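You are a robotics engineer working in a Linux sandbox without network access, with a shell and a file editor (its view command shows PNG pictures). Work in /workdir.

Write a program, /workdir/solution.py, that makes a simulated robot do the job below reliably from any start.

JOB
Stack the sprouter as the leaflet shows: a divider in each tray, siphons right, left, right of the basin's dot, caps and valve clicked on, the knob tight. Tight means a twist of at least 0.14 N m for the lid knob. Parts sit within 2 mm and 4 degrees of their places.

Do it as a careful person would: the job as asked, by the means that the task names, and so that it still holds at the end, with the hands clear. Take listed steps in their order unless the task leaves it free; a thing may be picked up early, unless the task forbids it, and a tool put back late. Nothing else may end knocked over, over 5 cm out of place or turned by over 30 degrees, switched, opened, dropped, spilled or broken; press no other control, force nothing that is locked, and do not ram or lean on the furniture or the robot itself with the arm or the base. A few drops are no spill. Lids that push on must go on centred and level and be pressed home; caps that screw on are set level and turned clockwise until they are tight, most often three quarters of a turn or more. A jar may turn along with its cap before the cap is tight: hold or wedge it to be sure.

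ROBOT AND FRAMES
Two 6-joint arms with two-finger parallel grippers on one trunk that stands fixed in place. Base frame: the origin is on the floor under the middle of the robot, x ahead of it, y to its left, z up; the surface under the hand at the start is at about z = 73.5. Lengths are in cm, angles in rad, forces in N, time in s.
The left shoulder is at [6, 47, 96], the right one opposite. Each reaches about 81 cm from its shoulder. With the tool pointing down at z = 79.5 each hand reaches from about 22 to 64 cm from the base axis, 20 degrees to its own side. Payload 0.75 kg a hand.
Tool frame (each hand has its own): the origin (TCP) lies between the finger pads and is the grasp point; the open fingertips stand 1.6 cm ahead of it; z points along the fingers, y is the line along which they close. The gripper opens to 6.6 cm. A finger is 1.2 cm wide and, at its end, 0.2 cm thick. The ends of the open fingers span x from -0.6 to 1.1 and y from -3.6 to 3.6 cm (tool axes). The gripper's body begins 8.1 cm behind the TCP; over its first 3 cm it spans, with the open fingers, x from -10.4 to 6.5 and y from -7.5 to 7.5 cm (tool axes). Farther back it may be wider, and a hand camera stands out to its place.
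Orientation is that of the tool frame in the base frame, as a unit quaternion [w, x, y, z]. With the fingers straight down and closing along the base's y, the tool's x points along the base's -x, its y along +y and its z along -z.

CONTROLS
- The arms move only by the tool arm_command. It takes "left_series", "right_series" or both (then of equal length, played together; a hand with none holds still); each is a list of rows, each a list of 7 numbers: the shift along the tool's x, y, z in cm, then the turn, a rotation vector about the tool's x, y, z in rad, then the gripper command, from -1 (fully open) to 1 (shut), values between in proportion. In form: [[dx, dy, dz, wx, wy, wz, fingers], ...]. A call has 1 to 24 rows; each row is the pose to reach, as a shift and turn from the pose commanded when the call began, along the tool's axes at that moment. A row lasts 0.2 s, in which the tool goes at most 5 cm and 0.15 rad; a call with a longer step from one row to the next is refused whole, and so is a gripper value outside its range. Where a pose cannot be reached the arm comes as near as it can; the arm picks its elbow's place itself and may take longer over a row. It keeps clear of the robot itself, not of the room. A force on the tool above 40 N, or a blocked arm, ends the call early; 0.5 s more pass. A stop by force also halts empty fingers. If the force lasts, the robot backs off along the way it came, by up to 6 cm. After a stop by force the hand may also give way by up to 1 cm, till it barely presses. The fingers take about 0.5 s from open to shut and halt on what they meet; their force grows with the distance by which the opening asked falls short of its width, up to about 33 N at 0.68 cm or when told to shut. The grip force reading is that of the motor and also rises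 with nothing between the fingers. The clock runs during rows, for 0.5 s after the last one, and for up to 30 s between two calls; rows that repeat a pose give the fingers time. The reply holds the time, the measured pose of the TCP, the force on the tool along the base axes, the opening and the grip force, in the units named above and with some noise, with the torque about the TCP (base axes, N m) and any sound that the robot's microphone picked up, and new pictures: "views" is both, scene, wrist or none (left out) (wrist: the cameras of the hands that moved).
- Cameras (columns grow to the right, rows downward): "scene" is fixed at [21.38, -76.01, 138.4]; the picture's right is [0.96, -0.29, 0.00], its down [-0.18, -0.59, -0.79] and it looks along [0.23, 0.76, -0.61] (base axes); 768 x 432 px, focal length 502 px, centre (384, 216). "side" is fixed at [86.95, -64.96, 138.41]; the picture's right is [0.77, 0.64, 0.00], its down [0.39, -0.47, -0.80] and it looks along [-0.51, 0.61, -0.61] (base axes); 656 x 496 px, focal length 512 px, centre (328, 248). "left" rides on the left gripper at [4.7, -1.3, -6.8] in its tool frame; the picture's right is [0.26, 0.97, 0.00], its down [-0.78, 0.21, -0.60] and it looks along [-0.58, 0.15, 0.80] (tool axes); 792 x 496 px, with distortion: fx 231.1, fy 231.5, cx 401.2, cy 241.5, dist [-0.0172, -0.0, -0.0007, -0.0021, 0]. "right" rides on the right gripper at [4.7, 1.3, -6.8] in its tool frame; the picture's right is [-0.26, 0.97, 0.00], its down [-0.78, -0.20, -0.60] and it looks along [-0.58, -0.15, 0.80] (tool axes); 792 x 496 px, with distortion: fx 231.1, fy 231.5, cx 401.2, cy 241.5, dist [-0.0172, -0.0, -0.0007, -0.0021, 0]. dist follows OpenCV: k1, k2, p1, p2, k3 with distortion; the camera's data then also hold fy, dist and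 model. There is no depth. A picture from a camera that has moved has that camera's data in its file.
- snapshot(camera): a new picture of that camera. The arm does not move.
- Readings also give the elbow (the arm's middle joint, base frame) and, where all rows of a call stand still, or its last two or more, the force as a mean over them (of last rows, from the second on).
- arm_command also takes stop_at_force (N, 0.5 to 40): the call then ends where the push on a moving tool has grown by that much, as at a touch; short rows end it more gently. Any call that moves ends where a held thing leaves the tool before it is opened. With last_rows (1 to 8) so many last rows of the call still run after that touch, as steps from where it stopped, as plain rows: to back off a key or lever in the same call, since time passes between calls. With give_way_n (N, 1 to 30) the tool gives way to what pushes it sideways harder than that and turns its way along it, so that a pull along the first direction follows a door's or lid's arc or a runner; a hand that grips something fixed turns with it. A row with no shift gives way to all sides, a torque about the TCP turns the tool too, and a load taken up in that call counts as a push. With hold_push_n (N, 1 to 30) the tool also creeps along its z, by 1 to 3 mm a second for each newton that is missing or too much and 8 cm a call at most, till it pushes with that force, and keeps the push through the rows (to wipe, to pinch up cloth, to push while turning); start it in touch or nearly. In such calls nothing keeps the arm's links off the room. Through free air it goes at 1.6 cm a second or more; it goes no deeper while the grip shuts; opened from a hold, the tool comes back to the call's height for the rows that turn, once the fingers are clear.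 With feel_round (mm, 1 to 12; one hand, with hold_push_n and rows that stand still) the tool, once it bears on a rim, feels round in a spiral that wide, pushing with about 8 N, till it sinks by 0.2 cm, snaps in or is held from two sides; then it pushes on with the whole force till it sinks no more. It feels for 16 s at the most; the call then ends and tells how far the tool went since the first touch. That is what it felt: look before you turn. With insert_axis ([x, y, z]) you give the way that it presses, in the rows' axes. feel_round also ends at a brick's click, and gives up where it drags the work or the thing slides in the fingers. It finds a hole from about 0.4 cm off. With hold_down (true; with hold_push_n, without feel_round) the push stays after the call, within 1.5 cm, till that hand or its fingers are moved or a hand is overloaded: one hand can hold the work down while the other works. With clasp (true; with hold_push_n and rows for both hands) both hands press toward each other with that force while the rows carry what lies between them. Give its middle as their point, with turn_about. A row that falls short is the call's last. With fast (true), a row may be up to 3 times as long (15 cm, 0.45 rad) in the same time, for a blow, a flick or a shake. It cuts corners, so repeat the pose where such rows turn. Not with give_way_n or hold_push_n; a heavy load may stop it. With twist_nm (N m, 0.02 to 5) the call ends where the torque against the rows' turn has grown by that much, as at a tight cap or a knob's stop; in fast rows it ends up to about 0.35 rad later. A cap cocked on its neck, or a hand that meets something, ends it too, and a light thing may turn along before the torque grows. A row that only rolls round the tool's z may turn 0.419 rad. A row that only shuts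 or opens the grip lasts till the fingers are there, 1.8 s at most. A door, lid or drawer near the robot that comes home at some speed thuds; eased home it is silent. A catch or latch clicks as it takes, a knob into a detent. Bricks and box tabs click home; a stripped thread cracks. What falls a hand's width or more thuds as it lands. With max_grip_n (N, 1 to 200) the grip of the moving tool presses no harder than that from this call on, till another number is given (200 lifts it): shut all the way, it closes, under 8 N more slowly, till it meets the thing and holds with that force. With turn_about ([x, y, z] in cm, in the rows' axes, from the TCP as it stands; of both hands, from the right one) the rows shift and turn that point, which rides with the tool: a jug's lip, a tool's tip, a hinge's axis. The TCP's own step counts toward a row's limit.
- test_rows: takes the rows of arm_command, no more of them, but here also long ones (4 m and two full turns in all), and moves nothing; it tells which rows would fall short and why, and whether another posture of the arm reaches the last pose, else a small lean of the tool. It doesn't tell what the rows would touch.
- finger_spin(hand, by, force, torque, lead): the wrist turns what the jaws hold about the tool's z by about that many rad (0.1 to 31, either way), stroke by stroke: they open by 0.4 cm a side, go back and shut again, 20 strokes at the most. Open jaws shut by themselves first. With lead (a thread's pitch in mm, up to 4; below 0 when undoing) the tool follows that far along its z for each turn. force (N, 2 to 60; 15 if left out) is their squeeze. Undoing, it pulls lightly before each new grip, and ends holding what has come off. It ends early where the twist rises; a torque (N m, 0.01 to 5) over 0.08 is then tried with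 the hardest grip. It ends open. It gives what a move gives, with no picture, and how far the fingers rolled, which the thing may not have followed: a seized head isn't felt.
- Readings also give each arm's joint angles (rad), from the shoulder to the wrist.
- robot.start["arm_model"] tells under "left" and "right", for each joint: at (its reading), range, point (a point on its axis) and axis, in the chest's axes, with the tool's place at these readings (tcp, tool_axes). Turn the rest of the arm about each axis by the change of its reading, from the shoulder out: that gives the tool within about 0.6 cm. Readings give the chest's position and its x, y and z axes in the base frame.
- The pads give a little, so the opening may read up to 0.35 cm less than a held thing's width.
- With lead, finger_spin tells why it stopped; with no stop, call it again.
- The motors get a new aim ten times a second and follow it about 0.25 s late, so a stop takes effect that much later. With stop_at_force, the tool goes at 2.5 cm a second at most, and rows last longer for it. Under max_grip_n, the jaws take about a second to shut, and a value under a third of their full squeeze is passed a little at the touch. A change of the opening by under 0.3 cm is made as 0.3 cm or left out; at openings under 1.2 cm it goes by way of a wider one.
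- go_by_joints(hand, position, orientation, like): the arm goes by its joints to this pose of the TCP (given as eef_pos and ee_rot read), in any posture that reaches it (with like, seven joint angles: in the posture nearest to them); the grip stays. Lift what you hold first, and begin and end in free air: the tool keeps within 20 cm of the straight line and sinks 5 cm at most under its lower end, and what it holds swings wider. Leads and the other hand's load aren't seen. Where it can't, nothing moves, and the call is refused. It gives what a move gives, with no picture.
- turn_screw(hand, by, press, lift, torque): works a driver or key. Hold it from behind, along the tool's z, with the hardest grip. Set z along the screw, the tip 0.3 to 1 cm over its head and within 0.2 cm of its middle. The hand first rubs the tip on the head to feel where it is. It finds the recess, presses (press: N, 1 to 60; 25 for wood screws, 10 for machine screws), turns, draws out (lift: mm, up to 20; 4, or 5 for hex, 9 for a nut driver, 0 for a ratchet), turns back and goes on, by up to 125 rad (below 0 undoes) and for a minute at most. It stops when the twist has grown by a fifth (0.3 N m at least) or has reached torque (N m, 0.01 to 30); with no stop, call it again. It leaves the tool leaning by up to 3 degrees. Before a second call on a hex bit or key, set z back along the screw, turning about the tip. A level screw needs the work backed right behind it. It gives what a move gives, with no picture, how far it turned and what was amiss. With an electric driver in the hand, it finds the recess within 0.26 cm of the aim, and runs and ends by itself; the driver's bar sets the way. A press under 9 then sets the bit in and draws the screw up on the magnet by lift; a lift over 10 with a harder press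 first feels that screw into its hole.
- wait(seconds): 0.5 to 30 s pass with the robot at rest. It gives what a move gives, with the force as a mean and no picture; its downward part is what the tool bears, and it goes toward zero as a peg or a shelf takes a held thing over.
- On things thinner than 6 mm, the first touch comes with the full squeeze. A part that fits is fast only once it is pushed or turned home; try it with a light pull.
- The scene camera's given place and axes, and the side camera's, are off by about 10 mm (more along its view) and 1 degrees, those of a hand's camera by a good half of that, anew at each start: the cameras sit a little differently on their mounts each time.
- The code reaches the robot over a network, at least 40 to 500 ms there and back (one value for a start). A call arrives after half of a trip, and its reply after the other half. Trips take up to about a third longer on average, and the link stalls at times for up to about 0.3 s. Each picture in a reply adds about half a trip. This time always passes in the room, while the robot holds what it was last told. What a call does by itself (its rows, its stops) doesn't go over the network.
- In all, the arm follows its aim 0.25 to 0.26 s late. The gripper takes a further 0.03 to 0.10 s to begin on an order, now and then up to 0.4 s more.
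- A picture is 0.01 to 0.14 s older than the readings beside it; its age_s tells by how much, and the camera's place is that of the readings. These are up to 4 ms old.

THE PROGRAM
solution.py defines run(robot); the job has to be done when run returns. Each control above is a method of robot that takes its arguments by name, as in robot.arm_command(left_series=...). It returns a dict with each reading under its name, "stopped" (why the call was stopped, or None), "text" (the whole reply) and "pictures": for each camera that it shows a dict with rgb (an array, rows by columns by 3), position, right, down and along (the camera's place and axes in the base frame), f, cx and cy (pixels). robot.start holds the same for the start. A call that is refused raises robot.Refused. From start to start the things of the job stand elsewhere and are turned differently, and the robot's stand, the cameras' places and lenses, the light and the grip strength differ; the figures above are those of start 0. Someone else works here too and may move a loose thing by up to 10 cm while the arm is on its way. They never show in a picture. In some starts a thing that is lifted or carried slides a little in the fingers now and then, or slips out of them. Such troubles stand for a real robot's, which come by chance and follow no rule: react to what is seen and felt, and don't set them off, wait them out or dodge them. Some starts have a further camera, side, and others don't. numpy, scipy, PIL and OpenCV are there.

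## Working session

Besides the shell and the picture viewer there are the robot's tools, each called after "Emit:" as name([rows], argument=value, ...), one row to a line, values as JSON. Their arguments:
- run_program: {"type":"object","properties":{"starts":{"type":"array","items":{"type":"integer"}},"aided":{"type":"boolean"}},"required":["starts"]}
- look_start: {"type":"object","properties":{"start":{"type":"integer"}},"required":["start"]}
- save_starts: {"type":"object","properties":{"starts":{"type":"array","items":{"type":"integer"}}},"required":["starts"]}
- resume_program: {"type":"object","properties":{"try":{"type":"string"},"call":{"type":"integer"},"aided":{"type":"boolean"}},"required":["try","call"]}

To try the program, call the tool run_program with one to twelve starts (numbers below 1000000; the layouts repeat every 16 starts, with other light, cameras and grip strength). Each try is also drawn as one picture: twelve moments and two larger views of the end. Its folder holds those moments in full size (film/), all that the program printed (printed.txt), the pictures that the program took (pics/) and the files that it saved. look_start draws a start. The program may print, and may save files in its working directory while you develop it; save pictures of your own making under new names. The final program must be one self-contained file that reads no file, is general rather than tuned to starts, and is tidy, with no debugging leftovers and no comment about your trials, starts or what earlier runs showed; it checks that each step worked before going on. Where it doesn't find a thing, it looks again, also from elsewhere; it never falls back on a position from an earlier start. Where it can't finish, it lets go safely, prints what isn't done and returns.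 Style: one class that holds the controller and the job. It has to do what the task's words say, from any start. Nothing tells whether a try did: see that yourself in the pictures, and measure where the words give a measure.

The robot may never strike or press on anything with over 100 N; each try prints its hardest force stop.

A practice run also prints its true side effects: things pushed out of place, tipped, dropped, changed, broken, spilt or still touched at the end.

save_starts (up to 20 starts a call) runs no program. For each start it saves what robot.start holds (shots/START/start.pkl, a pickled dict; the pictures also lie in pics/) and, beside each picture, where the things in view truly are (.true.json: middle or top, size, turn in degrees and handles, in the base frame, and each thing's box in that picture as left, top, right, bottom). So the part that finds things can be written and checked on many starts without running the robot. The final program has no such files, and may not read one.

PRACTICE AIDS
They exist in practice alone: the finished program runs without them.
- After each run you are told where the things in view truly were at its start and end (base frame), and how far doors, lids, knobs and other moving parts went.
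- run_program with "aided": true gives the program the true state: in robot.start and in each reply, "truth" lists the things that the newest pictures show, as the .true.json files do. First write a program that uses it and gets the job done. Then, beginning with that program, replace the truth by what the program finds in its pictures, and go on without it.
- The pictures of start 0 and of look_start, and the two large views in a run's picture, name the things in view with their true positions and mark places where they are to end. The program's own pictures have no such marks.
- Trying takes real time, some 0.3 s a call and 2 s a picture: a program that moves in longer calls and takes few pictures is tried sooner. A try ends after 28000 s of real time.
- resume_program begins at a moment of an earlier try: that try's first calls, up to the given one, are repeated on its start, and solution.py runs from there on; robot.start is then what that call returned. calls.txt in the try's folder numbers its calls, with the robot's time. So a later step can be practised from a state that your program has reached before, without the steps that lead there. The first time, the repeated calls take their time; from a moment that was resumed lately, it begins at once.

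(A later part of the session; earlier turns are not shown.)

```bash
cd /workdir && cat src/d_find.py src/e_move.py
```

```text
    # ---- Finding things ----

    def plan_of(self, views, colour, height):
        """For each cell of the table's plan: the share of the views with the colour there, and how well it is seen."""
        votes, total = np.zeros((2, *PLAN.shape[:2]), np.float32)
        cells = np.dstack([PLAN, np.full(PLAN.shape[:2], height)]).astype(np.float32)
        for view in views:
            points = carried(inv(view.camera).astype(np.float32), cells)
            places = pixels(view.lens, points)
            steepness = np.maximum(view.camera[2, 3] - height, 0) / norm(points, axis=2)
            weight = sampled(view.clear, places, cv2.BORDER_CONSTANT) * (points[..., 2] > 3) * steepness ** 4
            votes += weight * sampled(self.layer(view, colour, True), places)
            total += weight
        return votes / (total + 1e-4), total / (total + .02)

    def map_ground(self, views):
        """Maps the table top and the boards on it."""
        def patches(mask, reach, area):
            count, labels = cv2.connectedComponents(cv2.dilate(mask, np.ones((reach, reach))))
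            cells = (cv2.findNonZero(mask * (labels == label)) for label in range(1, count))
            return [patch for patch in cells if len(patch) * CELL ** 2 > area]

        wood, board = (np.uint8(self.plan_of(views, colour, self.table + height)[0] > least)
                       for colour, height, least in (('wood', 0, .85), ('board', 1, .6)))
        self.top, self.ground = np.zeros((2, *wood.shape), np.float32)
        cv2.fillConvexPoly(self.top, cv2.convexHull(np.vstack(patches(cv2.erode(wood, np.ones((5, 5))), 1, 200))), 1)
        self.top = cv2.dilate(self.top, np.ones((5, 5)))
        for cells in patches(cv2.morphologyEx(board * np.uint8(self.top), cv2.MORPH_OPEN, np.ones((2, 2))), 19, 40):
            cv2.fillConvexPoly(self.ground, cv2.boxPoints(cv2.minAreaRect(cells)).round().astype(np.int32), 1)
        self.foreign = self.top * (wood == 0) * (self.ground == 0)

    def map_obstacles(self):
        """Raises the ground over what stands on the table and is no part."""
        for part in self.parts:
            self.foreign[norm(PLAN - part.pose[:2, 3], axis=2) < .75 * norm(KINDS[part.kind].size)] = 0
        self.foreign = cv2.morphologyEx(np.uint8(self.foreign), cv2.MORPH_OPEN, np.ones((7, 7)))
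        self.top *= cv2.dilate(self.foreign, np.ones((9, 9))) == 0
        self.ground += self.foreign * (1 + 2 * CELL * cv2.distanceTransform(self.foreign, cv2.DIST_L2, 3))

    def hints(self, kind, views, height, count):
        """Level poses at which the plan of the table looks most like a part of this kind."""
        shape = KINDS[kind]
        share, seen = self.plan_of(views, shape.colour, height)
        evidence = (2 * share - 1) * seen
        half, large = np.maximum(np.array(shape.size[:2]) / 2, .45), shape.size[1] > 5
        yaws = np.arange(0, 90 if half[0] == half[1] else 180, 8 if large else 180) * DEG
        offsets = np.arange(-24, 25) * CELL
        grid = block(offsets, offsets, [0]).reshape(49, 49, 3)
        scores = []
        for yaw in yaws:
            beyond = (abs(carried(spun(-yaw), grid)[..., :2]) - half).max(2)
            inner, outer = 1. * (beyond < 0), 1. * ((beyond > .3) & (beyond < 1.5))
            kernel = (inner / inner.sum() - outer / outer.sum()) / 2
            scores.append(cv2.filter2D(evidence, -1, kernel.astype(np.float32), borderType=cv2.BORDER_CONSTANT))
        best, turn = np.max(scores, axis=0), np.argmax(scores, axis=0)
        best *= cv2.dilate(self.top, np.ones((7, 7))) * (self.ground < 4)
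        poses = []
        while len(poses) < count and best.max() > .15:
            cell = np.unravel_index(best.argmax(), best.shape)
            poses.append(frame((*PLAN[cell], height)) @ spun(yaws[turn[cell]]))
            local = (PLAN - PLAN[cell]) @ poses[-1][:2, :2]
            best[(abs(local) < half + .8).all(2)] = 0
        return poses

    @staticmethod
    def views_on(place, views, count):
        """The views that show a place best."""
        def worth(view):
            point = carried(inv(view.camera), [place])
            clear = sampled(view.clear, pixels(view.lens, point), cv2.BORDER_CONSTANT)[0] * (point[0, 2] > 3)
            return (clear + .01) * (view.camera[2, 3] - place[2]) / norm(point) ** 2

        return sorted(views, key=worth, reverse=True)[:count]

    def shown(self, view, colour, points, mask=False):
        """A colour's values at the points that a view shows."""
        points = carried(inv(view.camera), points)
        places = pixels(view.lens, points)
        clear = (sampled(view.clear, places, cv2.BORDER_CONSTANT) > 0) & (points[:, 2] > 1.5)
        return sampled(self.layer(view, colour, mask), places)[clear]

    def rate(self, kind, pose, views, spread, **options):
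        """Fits a part, and scores the fit by its edges and its colour."""
        found = self.fit(kind, pose, views, spread, **options)
        body = block(*np.outer(KINDS[kind].size, [-.28, 0, .28])) * [1, 1, kind != 'lid'] - [0, 0, kind == 'lid']
        colour = np.hstack([self.shown(view, KINDS[kind].colour, carried(found.pose, body), True) for view in views])
        found.score = found.support * np.sqrt(colour.sum() / (len(colour) + 1)) * min(1, found.seen / .3)
        return found

    def examine(self, kind, hint, views, level=None):
        """The best fit near a hint, of the ways in which such a part can rest on the ground or at a level."""
        size, place = KINDS[kind].size, hint[:3, 3]
        floor = np.r_[place[:2], level or self.ground_under(place[None])[0]]
        views = self.views_on(place, views, 4)
        if kind not in ROUND:
            start = frame(floor + size[2] / 2 * UP, hint[:3, :3])
            tilts = (.01,) if kind == 'divider' else (.01, .1)
            fits = [self.rate(kind, start, views, [.7, .7, .15 + 3 * tilt, tilt, tilt, .08]) for tilt in tilts]
        else:
            starts = [along(floor + size[2] / 2 * UP, UP)] + [
                along(floor + size[0] / 2 * UP, spun(yaw * DEG)[:3, 0]) for yaw in range(0, 180, 45)]
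            fits = [self.rate(kind, start, views, [.5, .5, .3, .02, .02, .25]) for start in starts]
        best = max(fits, key=lambda found: found.score)
        return self.rate(kind, best.pose, views, [.2, .2, .2, .03, .03, .03])

    @staticmethod
    def overlaps(kind, pose, parts):
        """Whether, seen from above, a part at this pose would take the room of one of these."""
        inner = carried(pose, block(*np.outer(KINDS[kind].size, [-.3, 0, .3]))) * [1, 1, 0]
        return any(np.all(abs(carried(inv(part.pose), inner + part.pose[2, 3] * UP))
                          < np.array(KINDS[part.kind].size) / 2 + .1, axis=1).any() for part in parts)

    def find(self, kind, views, count, known, level=None):
        """Up to count parts of a kind that the views show, beside the known parts."""
        height = (level or self.table + .7) + (.7 if kind == 'lid' else KINDS[kind].size[2] / 2)
        hints = [hint for hint in self.hints(kind, views, height, count + 12) if not self.overlaps(kind, hint, known)]
        fits, parts = [self.examine(kind, hint, views, level) for hint in hints[:count + 4]], []
        for found in sorted(fits, key=lambda found: -found.score):
            if found.score > SURE and len(parts) < count and not self.overlaps(kind, found.pose, known + parts):
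                parts.append(Record(kind=kind, pose=found.pose, score=found.score, sought=False))
        self.last_fits = fits
        for view in views:
            view.layers = {}
        return parts

    def sight(self, view, pose, spread):
        """Measures the basin in one view alone, for the calibration."""
        found = self.fit('basin', pose, [view], spread)
        view.sighting = None
        if found.support > .55 and found.seen > .55:
            covariance = found.covariance + np.diag([.04] * 3 + [.002] * 3) ** 2
            joints = joints_for(view.hand, view.read)
            view.sighting = Record(relative=inv(view.camera) @ found.pose, support=found.support, joints=joints,
                                   torques=weight_torques(view.hand, joints),
                                   weights=np.linalg.cholesky(inv(covariance)).T)
        return view.sighting

    def adjust_arms(self, views, basin):
        """Finds the arms' errors with which all sightings show one level basin, and gives its pose."""
        usual = np.tile([.4, .4, .4, .008, .008, .008] + [.035] * 6 + [1e-5, .002, .004, .02, .015, .02]
                        + [.08, .08, .08, .003, .003, .003], 2)
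        sighted = [view for view in views if view.sighting]

        def basin_at(x):
            return frame(x[48:51]) @ basin @ spun(x[51])

        def misses(x):
            errors, pose, rows = dict(zip(HANDS, x[:48].reshape(2, 24))), basin_at(x), []
            for view in sighted:
                seen = view.sighting
                tool = self.true_pose(view.hand, view.read, errors[view.hand], seen.joints, seen.torques)
                shown = tool @ self.mount[view.hand] @ seen.relative
                miss = seen.weights @ np.r_[shown[:3, 3] - pose[:3, 3], turn_of(shown[:3, :3] @ pose[:3, :3].T)]
                rows.append(miss / (1 + miss @ miss / 12) ** .35)
            return np.r_[np.ravel(rows), x[:48] / usual]

        start = np.r_[self.errors['left'], self.errors['right'], np.zeros(4)]
        result = least_squares(misses, start, x_scale=np.r_[usual, 1, 1, 1, .05], max_nfev=15, ftol=1e-4)
        self.errors = dict(zip(HANDS, result.x[:48].reshape(2, 24)))
        for view in views:
            self.place_view(view)
        self.last_misses = norm(result.fun[:-48].reshape(-1, 6), axis=1)
        return basin_at(result.x)

    # ---- Moving ----

    def note(self, reply):
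        """Takes over the readings of a reply."""
        self.reply = reply
        self.heard += ''.join(line for line in reply['text'].splitlines() if line.startswith('heard'))
        for hand in HANDS:
            w, x, y, z = reply[hand + '_ee_rot']
            self.read[hand] = frame(reply[hand + '_eef_pos'], Rotation.from_quat([x, y, z, w]).as_matrix())
        return reply

    def pose(self, hand):
        return self.true_pose(hand, self.read[hand])

    def joints(self, hand):
        return joints_for(hand, self.read[hand])

    def opening(self, hand):
        return self.reply[hand + '_grip_width']

    def view(self, hand):
        """The picture of the last move."""
        return self.make_view(hand, self.reply['pictures'][hand], self.read[hand], self.opening(hand))

    def joints_at(self, hand, pose, exact=True):
        """The joint readings at which the tool really is at a pose, or None where it is too far."""
        stand, offsets, sag, wrist = self.errors[hand].reshape(4, 6)
        joints = joints_for(hand, frame(SHOULDER[hand]) @ inv(pose_of(stand)) @ frame(-SHOULDER[hand])
                            @ pose @ inv(pose_of(wrist)))
        if joints is None:
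            return None
        result = joints - offsets
        for _ in range(2 * exact):
            result = joints - offsets - sag * weight_torques(hand, result)
        return result

    def strain(self, hand, pose):
        return strain_of(self.joints_at(hand, pose, False))

    def jump(self, hand, aim):
        """Goes to a commanded pose by the joints, after which the commanded pose is known."""
        x, y, z, w = Rotation.from_matrix(aim[:3, :3]).as_quat()
        self.note(self.robot.go_by_joints(hand=hand, position=aim[:3, 3].tolist(), orientation=[w, x, y, z]))
        self.aim[hand] = aim
        self.adrift.discard(hand)

    def command(self, hand, aims, look=False, **options):
        """Sends commanded poses as rows."""
        while aims:
            chunk, aims = aims[:20], aims[20:]
            rows = [[*step_of(inv(self.aim[hand]) @ aim).tolist(), self.grip[hand]] for aim in chunk]
            views = 'wrist' if look and not aims else 'none'
            self.note(self.robot.arm_command(**{hand + '_series': rows}, views=views, **options))
            self.aim[hand] = chunk[-1]
            if self.reply['stopped']:
                self.lose_aim(hand)
                break
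        return self.reply

    def lose_aim(self, hand):
        """Notes that the robot has taken the measured pose for the commanded one."""
        self.aim[hand] = self.read[hand]
        self.adrift.add(hand)

    def aim_for(self, hand, joints, ways, push=0.):
        """The aims with which the joints come to rest at these angles, after moving these ways."""
        weight, friction = self.extra_lag[hand]
        return joints - lag_of(hand, joints, ways, push) - weight - ways * friction

    def steer(self, hand, legs, **options):
        """Takes the joints' aims through legs, each an end and a pace in cm a row."""
        last, aims = joints_for(hand, self.aim[hand]), [self.aim[hand]]
        for index, (end, pace) in enumerate(legs, 1):
            for count in range(1, 200):
                shares = 1 - (1 - np.arange(1, count + 1) / count) ** (1.5 if index == len(legs) else 1)
                leg = [tool_pose(hand, last + (end - last) * share) for share in shares]
                steps = np.array([step_of(inv(a) @ b) for a, b in zip(aims[-1:] + leg, leg)])
                if norm(steps[:, :3], axis=1).max() < pace and norm(steps[:, 3:], axis=1).max() < min(.145, pace / 12):
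                    break
            aims, last = aims + leg, end
        self.command(hand, aims[1:] + aims[-1:], **options)

    def drive(self, hand, *goals, pace=4.5, free=True, **options):
        """Takes the joints through goals, allowing for their lag, and learns that lag in free air.

        Each leg begins by taking up the friction; a joint that is to stay rests in the middle of it.
        """
        joints, legs = self.joints(hand), []
        for goal in goals:
            ways = np.sign(goal - joints) * (abs(goal - joints) > LEAST_MOVE)
            far, goal = abs(goal - joints) > .01, np.where(ways, goal, joints)
            legs += [(self.aim_for(hand, joints, ways), 4.5), (self.aim_for(hand, goal, ways), pace)]
            joints = goal
        self.steer(hand, legs, **options)
        if self.reply['stopped']:
            raise Mishap('the arm was stopped')
        if free and hand not in self.adrift:
            miss = np.clip(self.joints(hand) - joints, -.012, .012) * far * [.08, .2, .1, .1, .12, .1]
            self.extra_lag[hand] += [miss, miss * ways]

    def move(self, hand, *poses, **options):
        """Takes the tool through true poses."""
        goals = [self.joints_at(hand, pose) for pose in poses]
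        if any(goal is None for goal in goals):
            raise Mishap('a pose is out of reach')
        self.drive(hand, *goals, **options)

    def rise(self, hand, height, **options):
        start = self.pose(hand)
        self.move(hand, self.lifted(hand, start, start[2, 3] + height), pace=1.2, **options)

    def pitched(self, hand, pose, height):
        """The pose that the shoulder alone raises by a height."""
        joints = self.joints_at(hand, pose)
        if joints is None:
            raise Mishap('a pose is out of reach')
        return self.true_pose(hand, None, joints=joints - PITCH * height / norm(pose[:2, 3] - SHOULDER[hand][:2]))

    def fine_joints(self, hand, pose, point):
        """The joints that bring a point of the tool, and its heading, to a pose, with waist and elbow kept still."""
        joints, used = self.joints(hand), PITCH + WRIST > 0
        for _ in range(4):
            now = self.true_pose(hand, None, joints=joints)
            miss = np.r_[carried(pose, point) - carried(now, point), turn_of(pose @ inv(now))[2]]
            rolls = [link[2, axis] for link, axis in zip(link_poses(hand, joints), AXES)]
            joints[used] += np.linalg.solve(np.vstack([jacobian(hand, joints, carried(now, point)), rolls])[:, used], miss)
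        return joints

    def trim(self, hand, pose, point):
        """Sets the wrist so that the shoulder alone brings a point of the tool to its place at a pose."""
        for effort in range(4):
            change = (self.fine_joints(hand, pose, point) - self.joints(hand)) * WRIST
            change *= abs(change) > [1, 1, 1, .003, .003, .007]
            if not change.any():
                break
            self.drive(hand, self.joints(hand) + change + .0012 * effort * np.sign(change), pace=1)

    def push(self, hand, force):
        """Presses straight down from where the tool bears on something."""
        self.steer(hand, [(self.aim_for(hand, self.joints(hand), PITCH, force), .5)] * 2)

    def rub(self, hand, point, radius):
        """Takes a point of the tool once round a level circle, by the wrist alone."""
        aim = joints_for(hand, self.aim[hand])
        levers = jacobian(hand, aim, carried(self.aim[hand], point))[:2, 3:5]
        turns_ = np.linalg.solve(levers, rings((radius, 0))[::2, :2].T).T
        self.command(hand, [tool_pose(hand, aim + [0, 0, 0, *turn, 0]) for turn in [*turns_, turns_[0], (0, 0)]])

    def roll(self, hand, angle, pace=.1, **options):
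        """Turns the tool clockwise about its own axis, by the last joint alone."""
        angles = np.linspace(0, angle, int(abs(angle) / pace) + 2)[1:]
        return self.command(hand, [self.aim[hand] @ spun(share) for share in [*angles, angle]], **options)

    def set_fingers(self, hand, opening):
        self.grip[hand] = 1 - 2 * opening / FULL_OPENING
        self.command(hand, [self.aim[hand]] * 3)

    # ---- Keeping clear ----

    def ground_under(self, points):
        return self.table + sampled(self.ground, (points[:, 1::-1] - PLAN[0, 0, ::-1]) / CELL)

    def gap(self, hand, pose, opening, spared=()):
        """How far the hand at this pose, and what it holds, stay from the other parts, the platform and the ground."""
        points, held = hand_points(round(opening, 1)), self.held[hand]
        if held and held not in spared:
            sides = [np.linspace(-size / 2, size / 2, 2 + int(size / 1.5)) for size in KINDS[held.kind].size]
            points = np.vstack([points, carried(held.in_hand, block(*sides))])
        body, grazing, points = points[:, 2] < -6.2, .5 * (points[:, 2] > .7), carried(pose, points)
        others = [part for part in self.parts if part is not held and part not in spared]
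        return min(gap_between(points[~body], others), gap_between(points[body], others) - .6,
                   norm(np.maximum(points[:, ::2] - PLATFORM, 0), axis=1).min() - 2,
                   (points[:, 2] - self.ground_under(points) + grazing - .3 * body).min())

    def lifted(self, hand, pose, height):
        """The pose raised to a height, and drawn in towards the shoulder as far as the reach demands."""
        pose = raised(pose, max(0, height - pose[2, 3]))
        inward = frame(unit((SHOULDER[hand] - pose[:3, 3] + 20 * pose[:3, 2]) * [1, 1, 0]))
        for _ in range(20):
            joints = self.joints_at(hand, pose, False)
            if joints is not None and joints[2] > WORKING[2, 0]:
                break
            pose = inward @ pose
        return pose

    def way_is_clear(self, hand, way, margin):
        joints = [self.joints_at(hand, pose, False) for pose in way]
        for a, b in zip(joints, joints[1:]):
            count = 2 + int(abs(b - a) @ [50, 50, 40, 25, 25, 12] / 4)
            if any(self.gap(hand, self.true_pose(hand, None, joints=between), self.opening(hand)) < margin
                   for between in np.linspace(a, b, count)[1:]):
                return False
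        return True

    def travel(self, hand, goal, **options):
        """Goes to a pose by the lowest way that is clear: straight, or up, across and down."""
        if hand in self.adrift:
            self.jump(hand, self.aim[hand])
        start = self.pose(hand)
        margin = min(2, *(self.gap(hand, pose, self.opening(hand)) - .4 for pose in (start, goal)))
        low = max(start[2, 3], goal[2, 3])
        ways = [[start, goal]] + [[start, self.lifted(hand, start, height), self.lifted(hand, goal, height), goal]
                                  for height in np.arange(low, max(low + 6, self.table + 40), 3)]
        for way in ways:
            if self.way_is_clear(hand, way, margin):
                self.move(hand, *way[1:], pace=3.5 if self.held[hand] else 4.7, **options)
                return
        raise Mishap('no clear way')
```

```bash
cd /workdir && cat src/f_plan.py src/g_start.py
```

```text
    # ---- Measuring ----

    def look(self, hand, pose):
        self.travel(hand, pose, look=True)
        return self.view(hand)

    def blank(self, hand):
        """A view that tells what the fingers and their load will leave clear."""
        blank = Record(**vars(self.latest[hand]))
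        blank.opening, blank.load = FULL_OPENING * (1 - self.grip[hand]) / 2, self.load(hand)
        if self.held[hand]:
            blank.opening = self.opening(hand)
        self.place_view(blank)
        return blank

    def seen_share(self, blank, pose, points):
        """How much of the outline of these points the camera would see with the tool at a pose."""
        points = outline(carried(inv(pose @ self.mount[blank.hand]), points), 24)[0]
        return (sampled(blank.clear, pixels(blank.lens, points), cv2.BORDER_CONSTANT) * (points[:, 2] > 2)).mean()

    def viewpoints(self, hand, part, near):
        """Two tool poses close to near that show much of a part, from different sides."""
        steps = np.arange(-3, 4) * (5 if KINDS[part.kind].size[1] > 5 else 2.5)
        blank, points, options = self.blank(hand), carried(part.pose, KINDS[part.kind].edges[0][0]), []
        tips = [(np.eye(4), 1)]
        if self.held[hand] and self.held[hand].kind in TIERS:
            tips += [(spun(angle, axis), .6) for angle in (.35, -.35) for axis in (0, 1)]
        for shift, (tip, ease) in product(block(steps, steps, [4, 7, 10, 14]), tips):
            pose = frame(shift) @ near @ tip
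            ray = (pose @ self.mount[hand])[:3, 3] - part.pose[:3, 3]
            worth = ease * self.seen_share(blank, pose, points) ** 3 * unit(ray)[2] / (norm(ray) + 5) / (norm(shift) + 25)
            options.append((worth, unit(ray), pose))
        chosen = []
        for _, ray, pose in sorted(options, key=first, reverse=True):
            if (all(ray @ other < np.cos(22 * DEG) for _, other in chosen) and self.strain(hand, pose) < 9
                    and self.gap(hand, pose, blank.opening) > 2):
                chosen.append((pose, ray))
            if len(chosen) == 2:
                break
        return sorted((pose for pose, _ in chosen), key=lambda pose: -norm(pose[:3, 3] - near[:3, 3]))

    def peek(self, hand, points, cameras):
        """A list with one picture of the points, from the best of these places for the camera, or an empty one."""
        blank, joints, options = self.blank(hand), self.joints(hand), []
        for (rank, camera), yaw, lean in product(enumerate(cameras), np.arange(0, 360, 30) * DEG, (0, .35, .7)):
            pose = leaning((0, 0, 0), yaw, lean, heading(camera - SHOULDER[hand]))
            pose = frame(camera - (pose @ self.mount[hand])[:3, 3]) @ pose
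            strain = self.strain(hand, pose)
            if strain < 9:
                effort = abs(self.joints_at(hand, pose, False) - joints).sum()
                options.append((3 * rank + effort + strain - 60 * self.seen_share(blank, pose, points), pose))
        poses = (pose for _, pose in sorted(options, key=first) if self.gap(hand, pose, blank.opening) > 1.5)
        return [self.look(hand, pose) for pose in islice(poses, 1)]

    def refine(self, kind, pose, views, shift=.4, tilt=.03):
        """Fits a part near a pose; one that rests about level is set level."""
        found = self.rate(kind, pose, views, [shift, shift, shift / 2, tilt, tilt, shift / (3 if kind in ROUND else 8)])
        place, axis = found.pose[:3, 3], found.pose[:3, 2]
        if kind in ROUND and not .2 < abs(axis[2]) < .98:
            pose = along(place, unit(axis * [1, 1, 0]) if abs(axis[2]) < .5 else UP * np.sign(axis[2]))
        elif tilt_of(found.pose) < 1.2 * DEG or kind == 'divider' and abs(found.pose[2, 1]) < .02 and axis[2] > .98:
            pose = frame(place) @ spun(heading(found.pose[:3, 1]) - np.pi / 2)
        else:
            return found
        return self.rate(kind, pose, views, [.15, .15, .15, .001, .001, .03], search=False)

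    def orient(self, part, views):
        """Turns a part's frame so that it fits the basin's dot, a tray's post, or a round part's hole."""
        def contrast(pose, spot, around, facing):
            values = []
            for view in views:
                if unit(view.camera[:3, 3] - carried(pose, spot[0])) @ pose[:3, :3] @ facing > .35:
                    colour = 'light' if part.kind in ROUND else 'white'
                    inner, outer = (self.shown(view, colour, carried(pose, points)) for points in (spot, around))
                    if len(inner) == len(spot) and len(outer) > 1:
                        values.append(np.log((inner.mean() + 10) / (np.median(outer) + 10)))
            return values

        if part.kind in ROUND:
            end = -KINDS[part.kind].size[2] / 2
            spot, around = rings((.12, end))[::4], rings((.63 if part.kind == 'cap' else .78, end))[::4]
            poses = [along(part.pose[:3, 3], sign * part.pose[:3, 2]) for sign in (1, -1)]
            darkness = [contrast(pose, spot, around, -UP) for pose in poses]
            merits = [-np.mean(values) if values else HOLE for values in darkness]
        elif part.kind in ('basin', 'tray'):
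            poses = [part.pose @ spun(quarter * np.pi / 2) for quarter in range(4)]
            if part.kind == 'basin':
                spot = block([-.15, .15], [-6.3], [-.15, .15])
                merits = [max(contrast(pose, spot, block([-2, -1.5, 1.5, 2], [-6.3], [0]), [0, -1, 0]), default=0)
                          for pose in poses]
            else:
                spot = block([SIPHON], [0], [-.4, -.1, .2])
                merits = [-np.median(contrast(pose, spot, block([1, 3], [-2, 2], [-1]), UP) or 0) for pose in poses]
        else:
            return True
        part.pose = poses[np.argmax(merits)]
        self.last_merits = merits
        return max(merits) - sorted(merits)[-2] > .1

    # ---- Planning ----

    @staticmethod
    def grasps(kind, hand, leans):
        """The ways to hold a part: the tool's pose in the part's frame, the opening to come with, and a cost."""
        def hold(point, yaw, lean, depth):
            return frame(point) @ spun(yaw * DEG) @ spun(lean * DEG, 1) @ DOWN @ frame((-TIP, 0, depth - FINGER[0][0]))

        size = KINDS[kind].size
        if kind in BOXES:
            wall, flip = KINDS[kind].solids[0][0], 180 * (hand == 'left')
            return [Record(pose=spun(side * np.pi / 2) @ hold((offset, wall, size[2] / 2 - 1), flip, lean, .9),
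                           opening=2.8, cost=(lean / 20) ** 2 + abs(offset) / 3)
                    for side, offset, lean in product(range(4), (0, 2, -2), leans)
                    if kind != 'tray' or offset or side % 2]
        if kind == 'divider':
            return [Record(pose=hold((0, offset, .3), yaw, lean, .7), opening=1.6, cost=(lean / 20) ** 2 + abs(offset) / 2)
                    for yaw, offset, lean in product((90, 270), (0, 1.5, -1.5), leans)]
        if kind == 'lid':
            return [Record(pose=hold((0, 0, .1), yaw, lean, .6), opening=3.8, cost=(lean / 20) ** 2)
                    for yaw, lean in product(range(0, 360, 30), leans)]
        if 0 in leans:
            height = {'cap': .3, 'valve': .6, 'knob': .7}[kind]
            return [Record(pose=hold((0, 0, height), 0, lean, .6), opening=size[0] + 1.8, cost=(lean / 20) ** 2)
                    for lean in leans]
        return [Record(pose=hold((0, 0, 0), yaw, sign * lean, size[0] / 2 - .5), opening=size[0] + 1.8,
                       cost=((lean - leans[0]) / 20) ** 2)
                for (yaw, sign), lean in product(((0, 1), (180, -1)), leans)]

    def plan(self, part, goals, leans=LEANS, hands=HANDS):
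        """The easiest hand, grasp and goal with which the part can be both taken and set down, or None."""
        def easiest(poses):
            tools = [(pose @ grasp.pose, pose) for pose in poses]
            options = [(self.strain(hand, raised(tool, 4)), tool, pose) for tool, pose in tools if tool[2, 2] < -.55]
            for cost, tool, pose in sorted(options, key=first):
                if cost + self.strain(hand, tool) < np.inf and all(
                        self.gap(hand, raised(tool, height), grasp.opening, [part]) > .2 for height in (0, 2)):
                    return cost, pose
            return np.inf, None

        starts = turns(part.pose, 12) if part.kind in ROUND and abs(part.pose[2, 2]) > .7 else [part.pose]
        options = [(grasp.cost, hand, grasp) for hand in hands for grasp in self.grasps(part.kind, hand, leans)]
        best, least = None, np.inf
        for cost, hand, grasp in sorted(options, key=first):
            if cost < least:
                taking, start = easiest(starts)
                setting, goal = easiest(goals) if cost + taking / 2 < least else (np.inf, None)
                if cost + taking / 2 + setting < least:
                    best, least = Record(hand=hand, grasp=grasp, start=start, goal=goal), cost + taking / 2 + setting
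        return best

    # ---- Getting to know the robot and the table ----

    def park(self, hand):
        self.travel(hand, leaning((28, 45 * SIDE[hand], 102)))

    def survey(self, hand):
        """Pictures of the hand's half of the table."""
        views = []
        for x, y, lean in SURVEY:
            self.move(hand, leaning((x, y * SIDE[hand], 102), -15 * DEG * SIDE[hand], lean * DEG), look=True)
            views.append(self.view(hand))
        return views

    def circle(self, hand, target):
        """Pictures of a place from all round, in varied postures."""
        views = []
        for x, y, z, aside, roll in CIRCLE:
            place = target + [x, y * SIDE[hand], z]
            ray, options = unit(target - place), []
            for column, angle in product((aside, -aside, .9, -.9), np.arange(0, 2 * np.pi, .1)):
                towards = Rotation.align_vectors([ray], [unit(np.array([column, -.55, 1]))])[0].as_matrix()
                pose = frame(place, rot(ray * angle) @ towards) @ inv(self.mount[hand])
                joints, points = self.joints_at(hand, pose, False), carried(pose, hand_points(FULL_OPENING))
                if strain_of(joints) < 9 and abs(joints[3]) < 1.3 and (points[:, 2] > target[2] + 8).all() and (
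                        points[:, 0] < target[0] + 13).all():
                    options.append((abs(joints[5] + SIDE[hand] * roll) + .3 * (column != aside), pose))
            if options:
                self.move(hand, min(options, key=first)[1], look=True)
                views.append(self.view(hand))
        return views

    def calibrate(self):
        """Finds the cameras' places and the arms' errors from the fingers and from pictures of the basin."""
        views, rough = [], [1.5, 1.5, 1, .04, .04, .08]
        for hand in HANDS:
            self.jump(hand, leaning((28, 45 * SIDE[hand], 102)))
        for hand in HANDS:
            own = self.survey(hand)
            self.park(hand)
            self.balance(hand, own)
            self.find_mount(hand, own)
            views += own
        for view in views:
            self.place_view(view)
        basin = max(self.hints('basin', views, self.table + 2, 3),
                    key=lambda pose: sum(view.sighting.support - .5 for view in views if self.sight(view, pose, rough)),
                    default=None)
        if basin is None:
            raise Mishap('the basin was not found')
        for hand in HANDS:
            views += self.circle(hand, basin[:3, 3])
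            self.park(hand)
        for spread in (rough, [.5, .5, .5, .02, .02, .02], [.3, .3, .3, .02, .02, .02]):
            if sum(bool(self.sight(view, basin, spread)) for view in views) < 6:
                raise Mishap('the basin was not seen well enough')
            basin = self.adjust_arms(views, basin)
        self.table = basin[2, 3] - 2
        return basin, views

    def take_stock(self, basin, views):
        """Finds the ground and all the parts."""
        self.map_ground(views)
        self.parts = [Record(kind='basin', pose=basin, sought=False)]
        for kind, count in COUNTS.items():
            if kind != 'basin':
                self.parts += self.find(kind, views, count, self.parts)
        for part in self.parts:
            self.orient(part, self.views_on(part.pose[:3, 3], views, len(views) if part.kind == 'basin' else 6))
        self.map_obstacles()
        for kind, count in COUNTS.items():
            self.lost += [Record(kind=kind, pose=frame((45, 0, 0))) for _ in range(count - len(self.loose(kind)))]
        self.parts += self.lost
```

```bash
cd /workdir && cat src/h_handle.py
```

```text
    # ---- Finding parts again ----

    def use(self, hand):
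        """Gets the other arm out of the way, and opens the empty fingers."""
        other = HANDS[hand == 'left']
        if abs(self.read[other][1, 3]) < 40 or self.read[other][2, 3] < 97:
            self.park(other)
        if not self.held[hand]:
            self.grip[hand] = -1.

    @staticmethod
    def nearest_hand(place):
        return min(HANDS, key=lambda hand: norm(place[:2] - SHOULDER[hand][:2]))

    def top_tier(self):
        return [part for part in self.stack if part.kind in TIERS][-1]

    def place_part(self, part, pose):
        """Notes where a part is; the stack moves as one."""
        shift = pose @ inv(part.pose)
        for member in self.stack if part in self.stack and part.kind in TIERS else [part]:
            member.pose = shift @ member.pose

    def miss(self, part):
        """The mishap of a part that has to be searched for."""
        self.lost.append(part)
        return Mishap(f'the {part.kind} is not where it was')

    def confirm(self, part, views, **options):
        """Takes a part's pose from views that have to show it near its noted place."""
        found = self.refine(part.kind, part.pose, views, **options) if views else None
        if not views or found.seen < .2 or found.support < KINDS[part.kind].crisp * (.45 if part.sought else .6):
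            raise self.miss(part)
        self.place_part(part, found.pose)

    def locate(self, hand, part, near):
        """Measures a part from two sides, close to a tool pose."""
        views = [self.look(hand, pose) for pose in self.viewpoints(hand, part, near)]
        self.confirm(part, views)
        return views

    def recognise(self, part, views):
        """Looks for a lost part in the views: at its noted place, on the ground, and in or on the stack."""
        size = KINDS[part.kind].size
        others = [other for other in self.parts if other not in self.lost and other not in self.stack]
        fits = [self.refine(part.kind, part.pose, views, .8, .08)] if part.pose[2, 3] > self.table else []
        if part in self.stack and part.kind in TIERS:
            fits += self.find(part.kind, views, 1, others, part.pose[2, 3] - size[2] / 2)
        else:
            fits += self.find(part.kind, views, 1, others + self.stack)
        if self.stack and part not in self.stack:
            tier = self.top_tier()
            level = tier.pose[2, 3] + (KINDS[tier.kind].size[2] / 2 - .7) * (1 if part.kind in TIERS else -1)
            fits += [found for found in self.find(part.kind, views, 1, [], level)
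                     if norm(found.pose[:2, 3] - tier.pose[:2, 3]) < 6 and not any(
                         norm(found.pose[:3, 3] - member.pose[:3, 3]) < 1 for member in self.stack)]
        best = max(fits, key=lambda found: found.score, default=None)
        if not best or best.score < .55 * KINDS[part.kind].crisp:
            return False
        if part in self.stack and part.kind not in TIERS and norm(best.pose[:3, 3] - part.pose[:3, 3]) > 1:
            self.stack.remove(part)
        ways = turns(best.pose, 4 if part.kind in TIERS else 1)
        self.place_part(part, max(ways, key=lambda pose: pose[:3, 0] @ part.pose[:3, 0]))
        if part.kind != 'basin' and part not in self.stack:
            self.orient(part, self.views_on(part.pose[:3, 3], views, 6))
        return True

    def search(self, part):
        """Looks for a lost part from above, first round its last place, then all over the table."""
        last, views = part.pose[:3, 3] * [1, 1, 0], []
        for place in [last, *sorted(SWEEP, key=lambda place: norm(place - last))]:
            tops = [tier.pose[2, 3] for tier in self.stack if norm(tier.pose[:2, 3] - place[:2]) < 9]
            hand, place = self.nearest_hand(place), place + max([self.table, *tops]) * UP
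            self.use(hand)
            inward = heading(SHOULDER[hand] - place)
            for turn in (-1.3, 0, 1.3):
                cameras = [place + carried(spun(inward + turn), (out, 0, up)) for out, up in ((9, 25), (15, 28), (22, 30))]
                views += self.peek(hand, place + rings((11, 1)), cameras)
            if views and self.recognise(part, views[-9:]):
                part.sought = True
                self.lost = [other for other in self.lost if other is not part]
                return
        raise Mishap(f'the {part.kind} was not found')

    # ---- Handling ----

    def surround(self, part, plan):
        """Brings the open fingers round a part, with a last look on the way."""
        hand, grasp, part.pose = plan.hand, plan.grasp, plan.start
        self.grip[hand] = 1 - 2 * grasp.opening / FULL_OPENING
        goal = part.pose @ grasp.pose
        self.travel(hand, self.lifted(hand, goal, goal[2, 3] + 5))
        self.move(hand, raised(goal, 2.6), pace=1, look=True)
        view = self.view(hand)
        self.confirm(part, [view], shift=.25, tilt=.01)
        if norm(np.cross(part.pose[:3, 3] - plan.start[:3, 3], unit(view.camera[:3, 3] - part.pose[:3, 3]))) > .45:
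            raise Mishap(f'the {part.kind} has moved')
        part.pose = plan.start
        self.move(hand, goal, pace=1)
        if self.pose(hand)[2, 3] > goal[2, 3] + .3:
            self.move(hand, raised(goal, -.15), pace=1, free=False)
        if self.pose(hand)[2, 3] > goal[2, 3] + .6:
            raise self.miss(part)
        self.trim(hand, raised(goal, self.pose(hand)[2, 3] - goal[2, 3]), np.array([TIP, 0, 1]))

    def take(self, part, goals, leans=LEANS):
        """Measures and grips a part so that it can be brought to one of the goals."""
        plan = self.plan(part, goals, leans)
        if plan:
            self.use(plan.hand)
            views = self.locate(plan.hand, part, plan.start @ plan.grasp.pose)
            if part.kind == 'tray' or part.kind in ROUND and abs(part.pose[2, 2]) > .7:
                self.orient(part, views)
            plan = self.plan(part, goals, leans, [plan.hand])
        if not plan:
            raise Mishap(f'no way to take the {part.kind}')
        self.surround(part, plan)
        self.set_fingers(plan.hand, 0)
        if self.opening(plan.hand) < .1:
            raise self.miss(part)
        # The pads centre the part and square it up, but for the turn of the lid about its stud.
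        off = step_of(inv(self.pose(plan.hand)) @ part.pose @ plan.grasp.pose) * [1, 0, 1, 0, 1, part.kind == 'lid']
        part.in_hand, part.width = pose_of(off) @ inv(plan.grasp.pose), self.opening(plan.hand)
        self.held[plan.hand] = part
        return plan

    def lift(self, hand):
        self.rise(hand, 4, look=True)
        self.check_hold(hand)

    def check_grip(self, hand):
        """Makes sure that the part is still between the fingers."""
        part = self.held[hand]
        if self.opening(hand) < max(.1, part.width - .5):
            part.pose, self.held[hand] = self.pose(hand) @ part.in_hand, None
            raise self.miss(part)

    def check_hold(self, hand):
        """Measures, in the last move's picture, how the part sits between the fingers."""
        self.check_grip(hand)
        part, view = self.held[hand], self.view(hand)
        view.load = None
        self.place_view(view)
        if part.kind in ROUND:
            view.clear |= np.uint8(cv2.dilate(self.layer(view, KINDS[part.kind].colour, True), np.ones((9, 9))))
        spread = [.15, .003, .2, .001, .03, .01 if part.kind == 'lid' else .001]
        fits = [self.fit(part.kind, view.tool @ raised(part.in_hand, slip), [view], spread, HELD_EDGES.get(part.kind),
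                         axes=view.tool[:3, :3]) for slip in (0, .6, 1.2)]
        found = self.last_hold = max(fits, key=lambda found: found.support)
        if found.support > .5 * KINDS[part.kind].crisp:
            part.in_hand = inv(view.tool) @ found.pose

    def let_go(self, hand):
        """Eases the arm, opens the fingers a little and draws them up."""
        part, self.held[hand] = self.held[hand], None
        part.pose = self.pose(hand) @ part.in_hand
        self.drive(hand, self.joints(hand), free=False)
        self.set_fingers(hand, self.opening(hand) + 1.2)
        self.rise(hand, 5, free=False)

    def set_down(self, hand, goal):
        """Sets the held part down at a pose on the ground."""
        part = self.held[hand]
        self.travel(hand, raised(goal, 3) @ inv(part.in_hand), look=True)
        self.check_hold(hand)
        self.move(hand, raised(goal, 1) @ inv(part.in_hand), pace=1)
        self.move(hand, raised(goal, -.4) @ inv(part.in_hand), pace=1, free=False)
        self.let_go(hand)
        part.pose = frame(part.pose[:3, 3] * [1, 1, 0] + goal[2, 3] * UP, goal[:3, :3])

    # ---- Making room ----

    def free_places(self, kind, spared, margin):
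        """Level poses on even ground where a part of this kind has room."""
        size = KINDS[kind].size
        taken = np.uint8(self.top < 1) | np.uint8(self.ground > 1.01)
        taken |= np.uint8(cv2.morphologyEx(self.ground, cv2.MORPH_GRADIENT, np.ones((2, 2))) > .5)
        for part in self.parts:
            if part not in spared:
                cells = (carried(part.pose, corners(part.kind))[:, 1::-1] - PLAN[0, 0, ::-1]) / CELL
                cv2.fillConvexPoly(taken, cv2.convexHull(cells.round().astype(np.int32)), 1)
        offsets = np.arange(-30, 31) * CELL
        grid, poses = block(offsets, offsets, [0]).reshape(61, 61, 3), []
        for yaw in np.array([0] if kind in ROUND else [0, -8, 8, -16, 16]) * DEG:
            kernel = np.uint8((abs(carried(spun(-yaw), grid)[..., :2]) < size[1] / 2 + margin).all(2))
            free = cv2.dilate(taken, kernel, borderValue=1)[::2, ::2] == 0
            poses += [frame((*place, self.table + ground + size[2] / 2)) @ spun(yaw)
                      for place, ground in zip(PLAN[::2, ::2][free], self.ground[::2, ::2][free])]
        return poses

    def places_for(self, part, keep_off):
        """A few free places near a part, in easy reach and well away from the places to keep off."""
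        def cost(pose):
            reach = min(norm(pose[:2, 3] - shoulder[:2]) for shoulder in SHOULDER.values())
            crowding = max(0, ROOM - norm(keep_off - pose[:2, 3], axis=1).min())
            return norm(pose[:2, 3] - part.pose[:2, 3]) + 2 * max(0, abs(reach - 42) - 7) + 20 * crowding

        places = []
        for pose in sorted(self.free_places(part.kind, [part], 2.5 if part.kind in ROUND else 1), key=cost):
            if len(places) < 5 and all(norm(pose[:2, 3] - other[:2, 3]) > 4 for other in places):
                places.append(pose)
        return places

    def tell_ends(self, part):
        """Looks at both ends of a round part that lies, to tell which is open."""
        hand, views = self.nearest_hand(part.pose[:3, 3]), []
        self.use(hand)
        for end in (1, -1):
            cameras = [part.pose[:3, 3] + height * (UP + end * part.pose[:3, 2]) for height in (11, 14, 17)]
            views += self.peek(hand, carried(part.pose, 1.5 * corners(part.kind)), cameras)
        self.confirm(part, views)
        self.orient(part, views)

    def set_aside(self, part, keep_off):
        """Stands a part upright on a free place; a round one is turned over, a quarter at a time."""
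        size = KINDS[part.kind].size
        for _ in range(4):
            hand, places = self.nearest_hand(part.pose[:3, 3]), self.places_for(part, keep_off)
            upright = [pose for place in places for pose in turns(place, 12 if part.kind in ROUND else 4)]
            lying = [along(pose[:3, 3] - (size[2] - size[0]) / 2 * UP, pose[:3, 0]) for pose in upright]
            lying = [pose for pose in lying if part.kind in ROUND and any(
                self.strain(hand, pose @ grasp.pose) < 1 for grasp in self.grasps(part.kind, hand, (45,)))]
            if abs(part.pose[2, 2]) < .7:
                self.tell_ends(part)
                ways = [(upright, (45, 41, 49)), (lying, (90, 70, 110))]
            else:
                ways = [(upright, LEANS)] if part.pose[2, 2] > 0 else [(lying, (135, 131, 139))]
            goals, leans = next((way for way in ways[:-1] if self.plan(part, *way)), ways[-1])
            plan = self.take(part, goals, leans)
            self.lift(plan.hand)
            self.set_down(plan.hand, plan.goal)
            if goals is upright:
                return
        raise Mishap(f'the {part.kind} is not upright')
```

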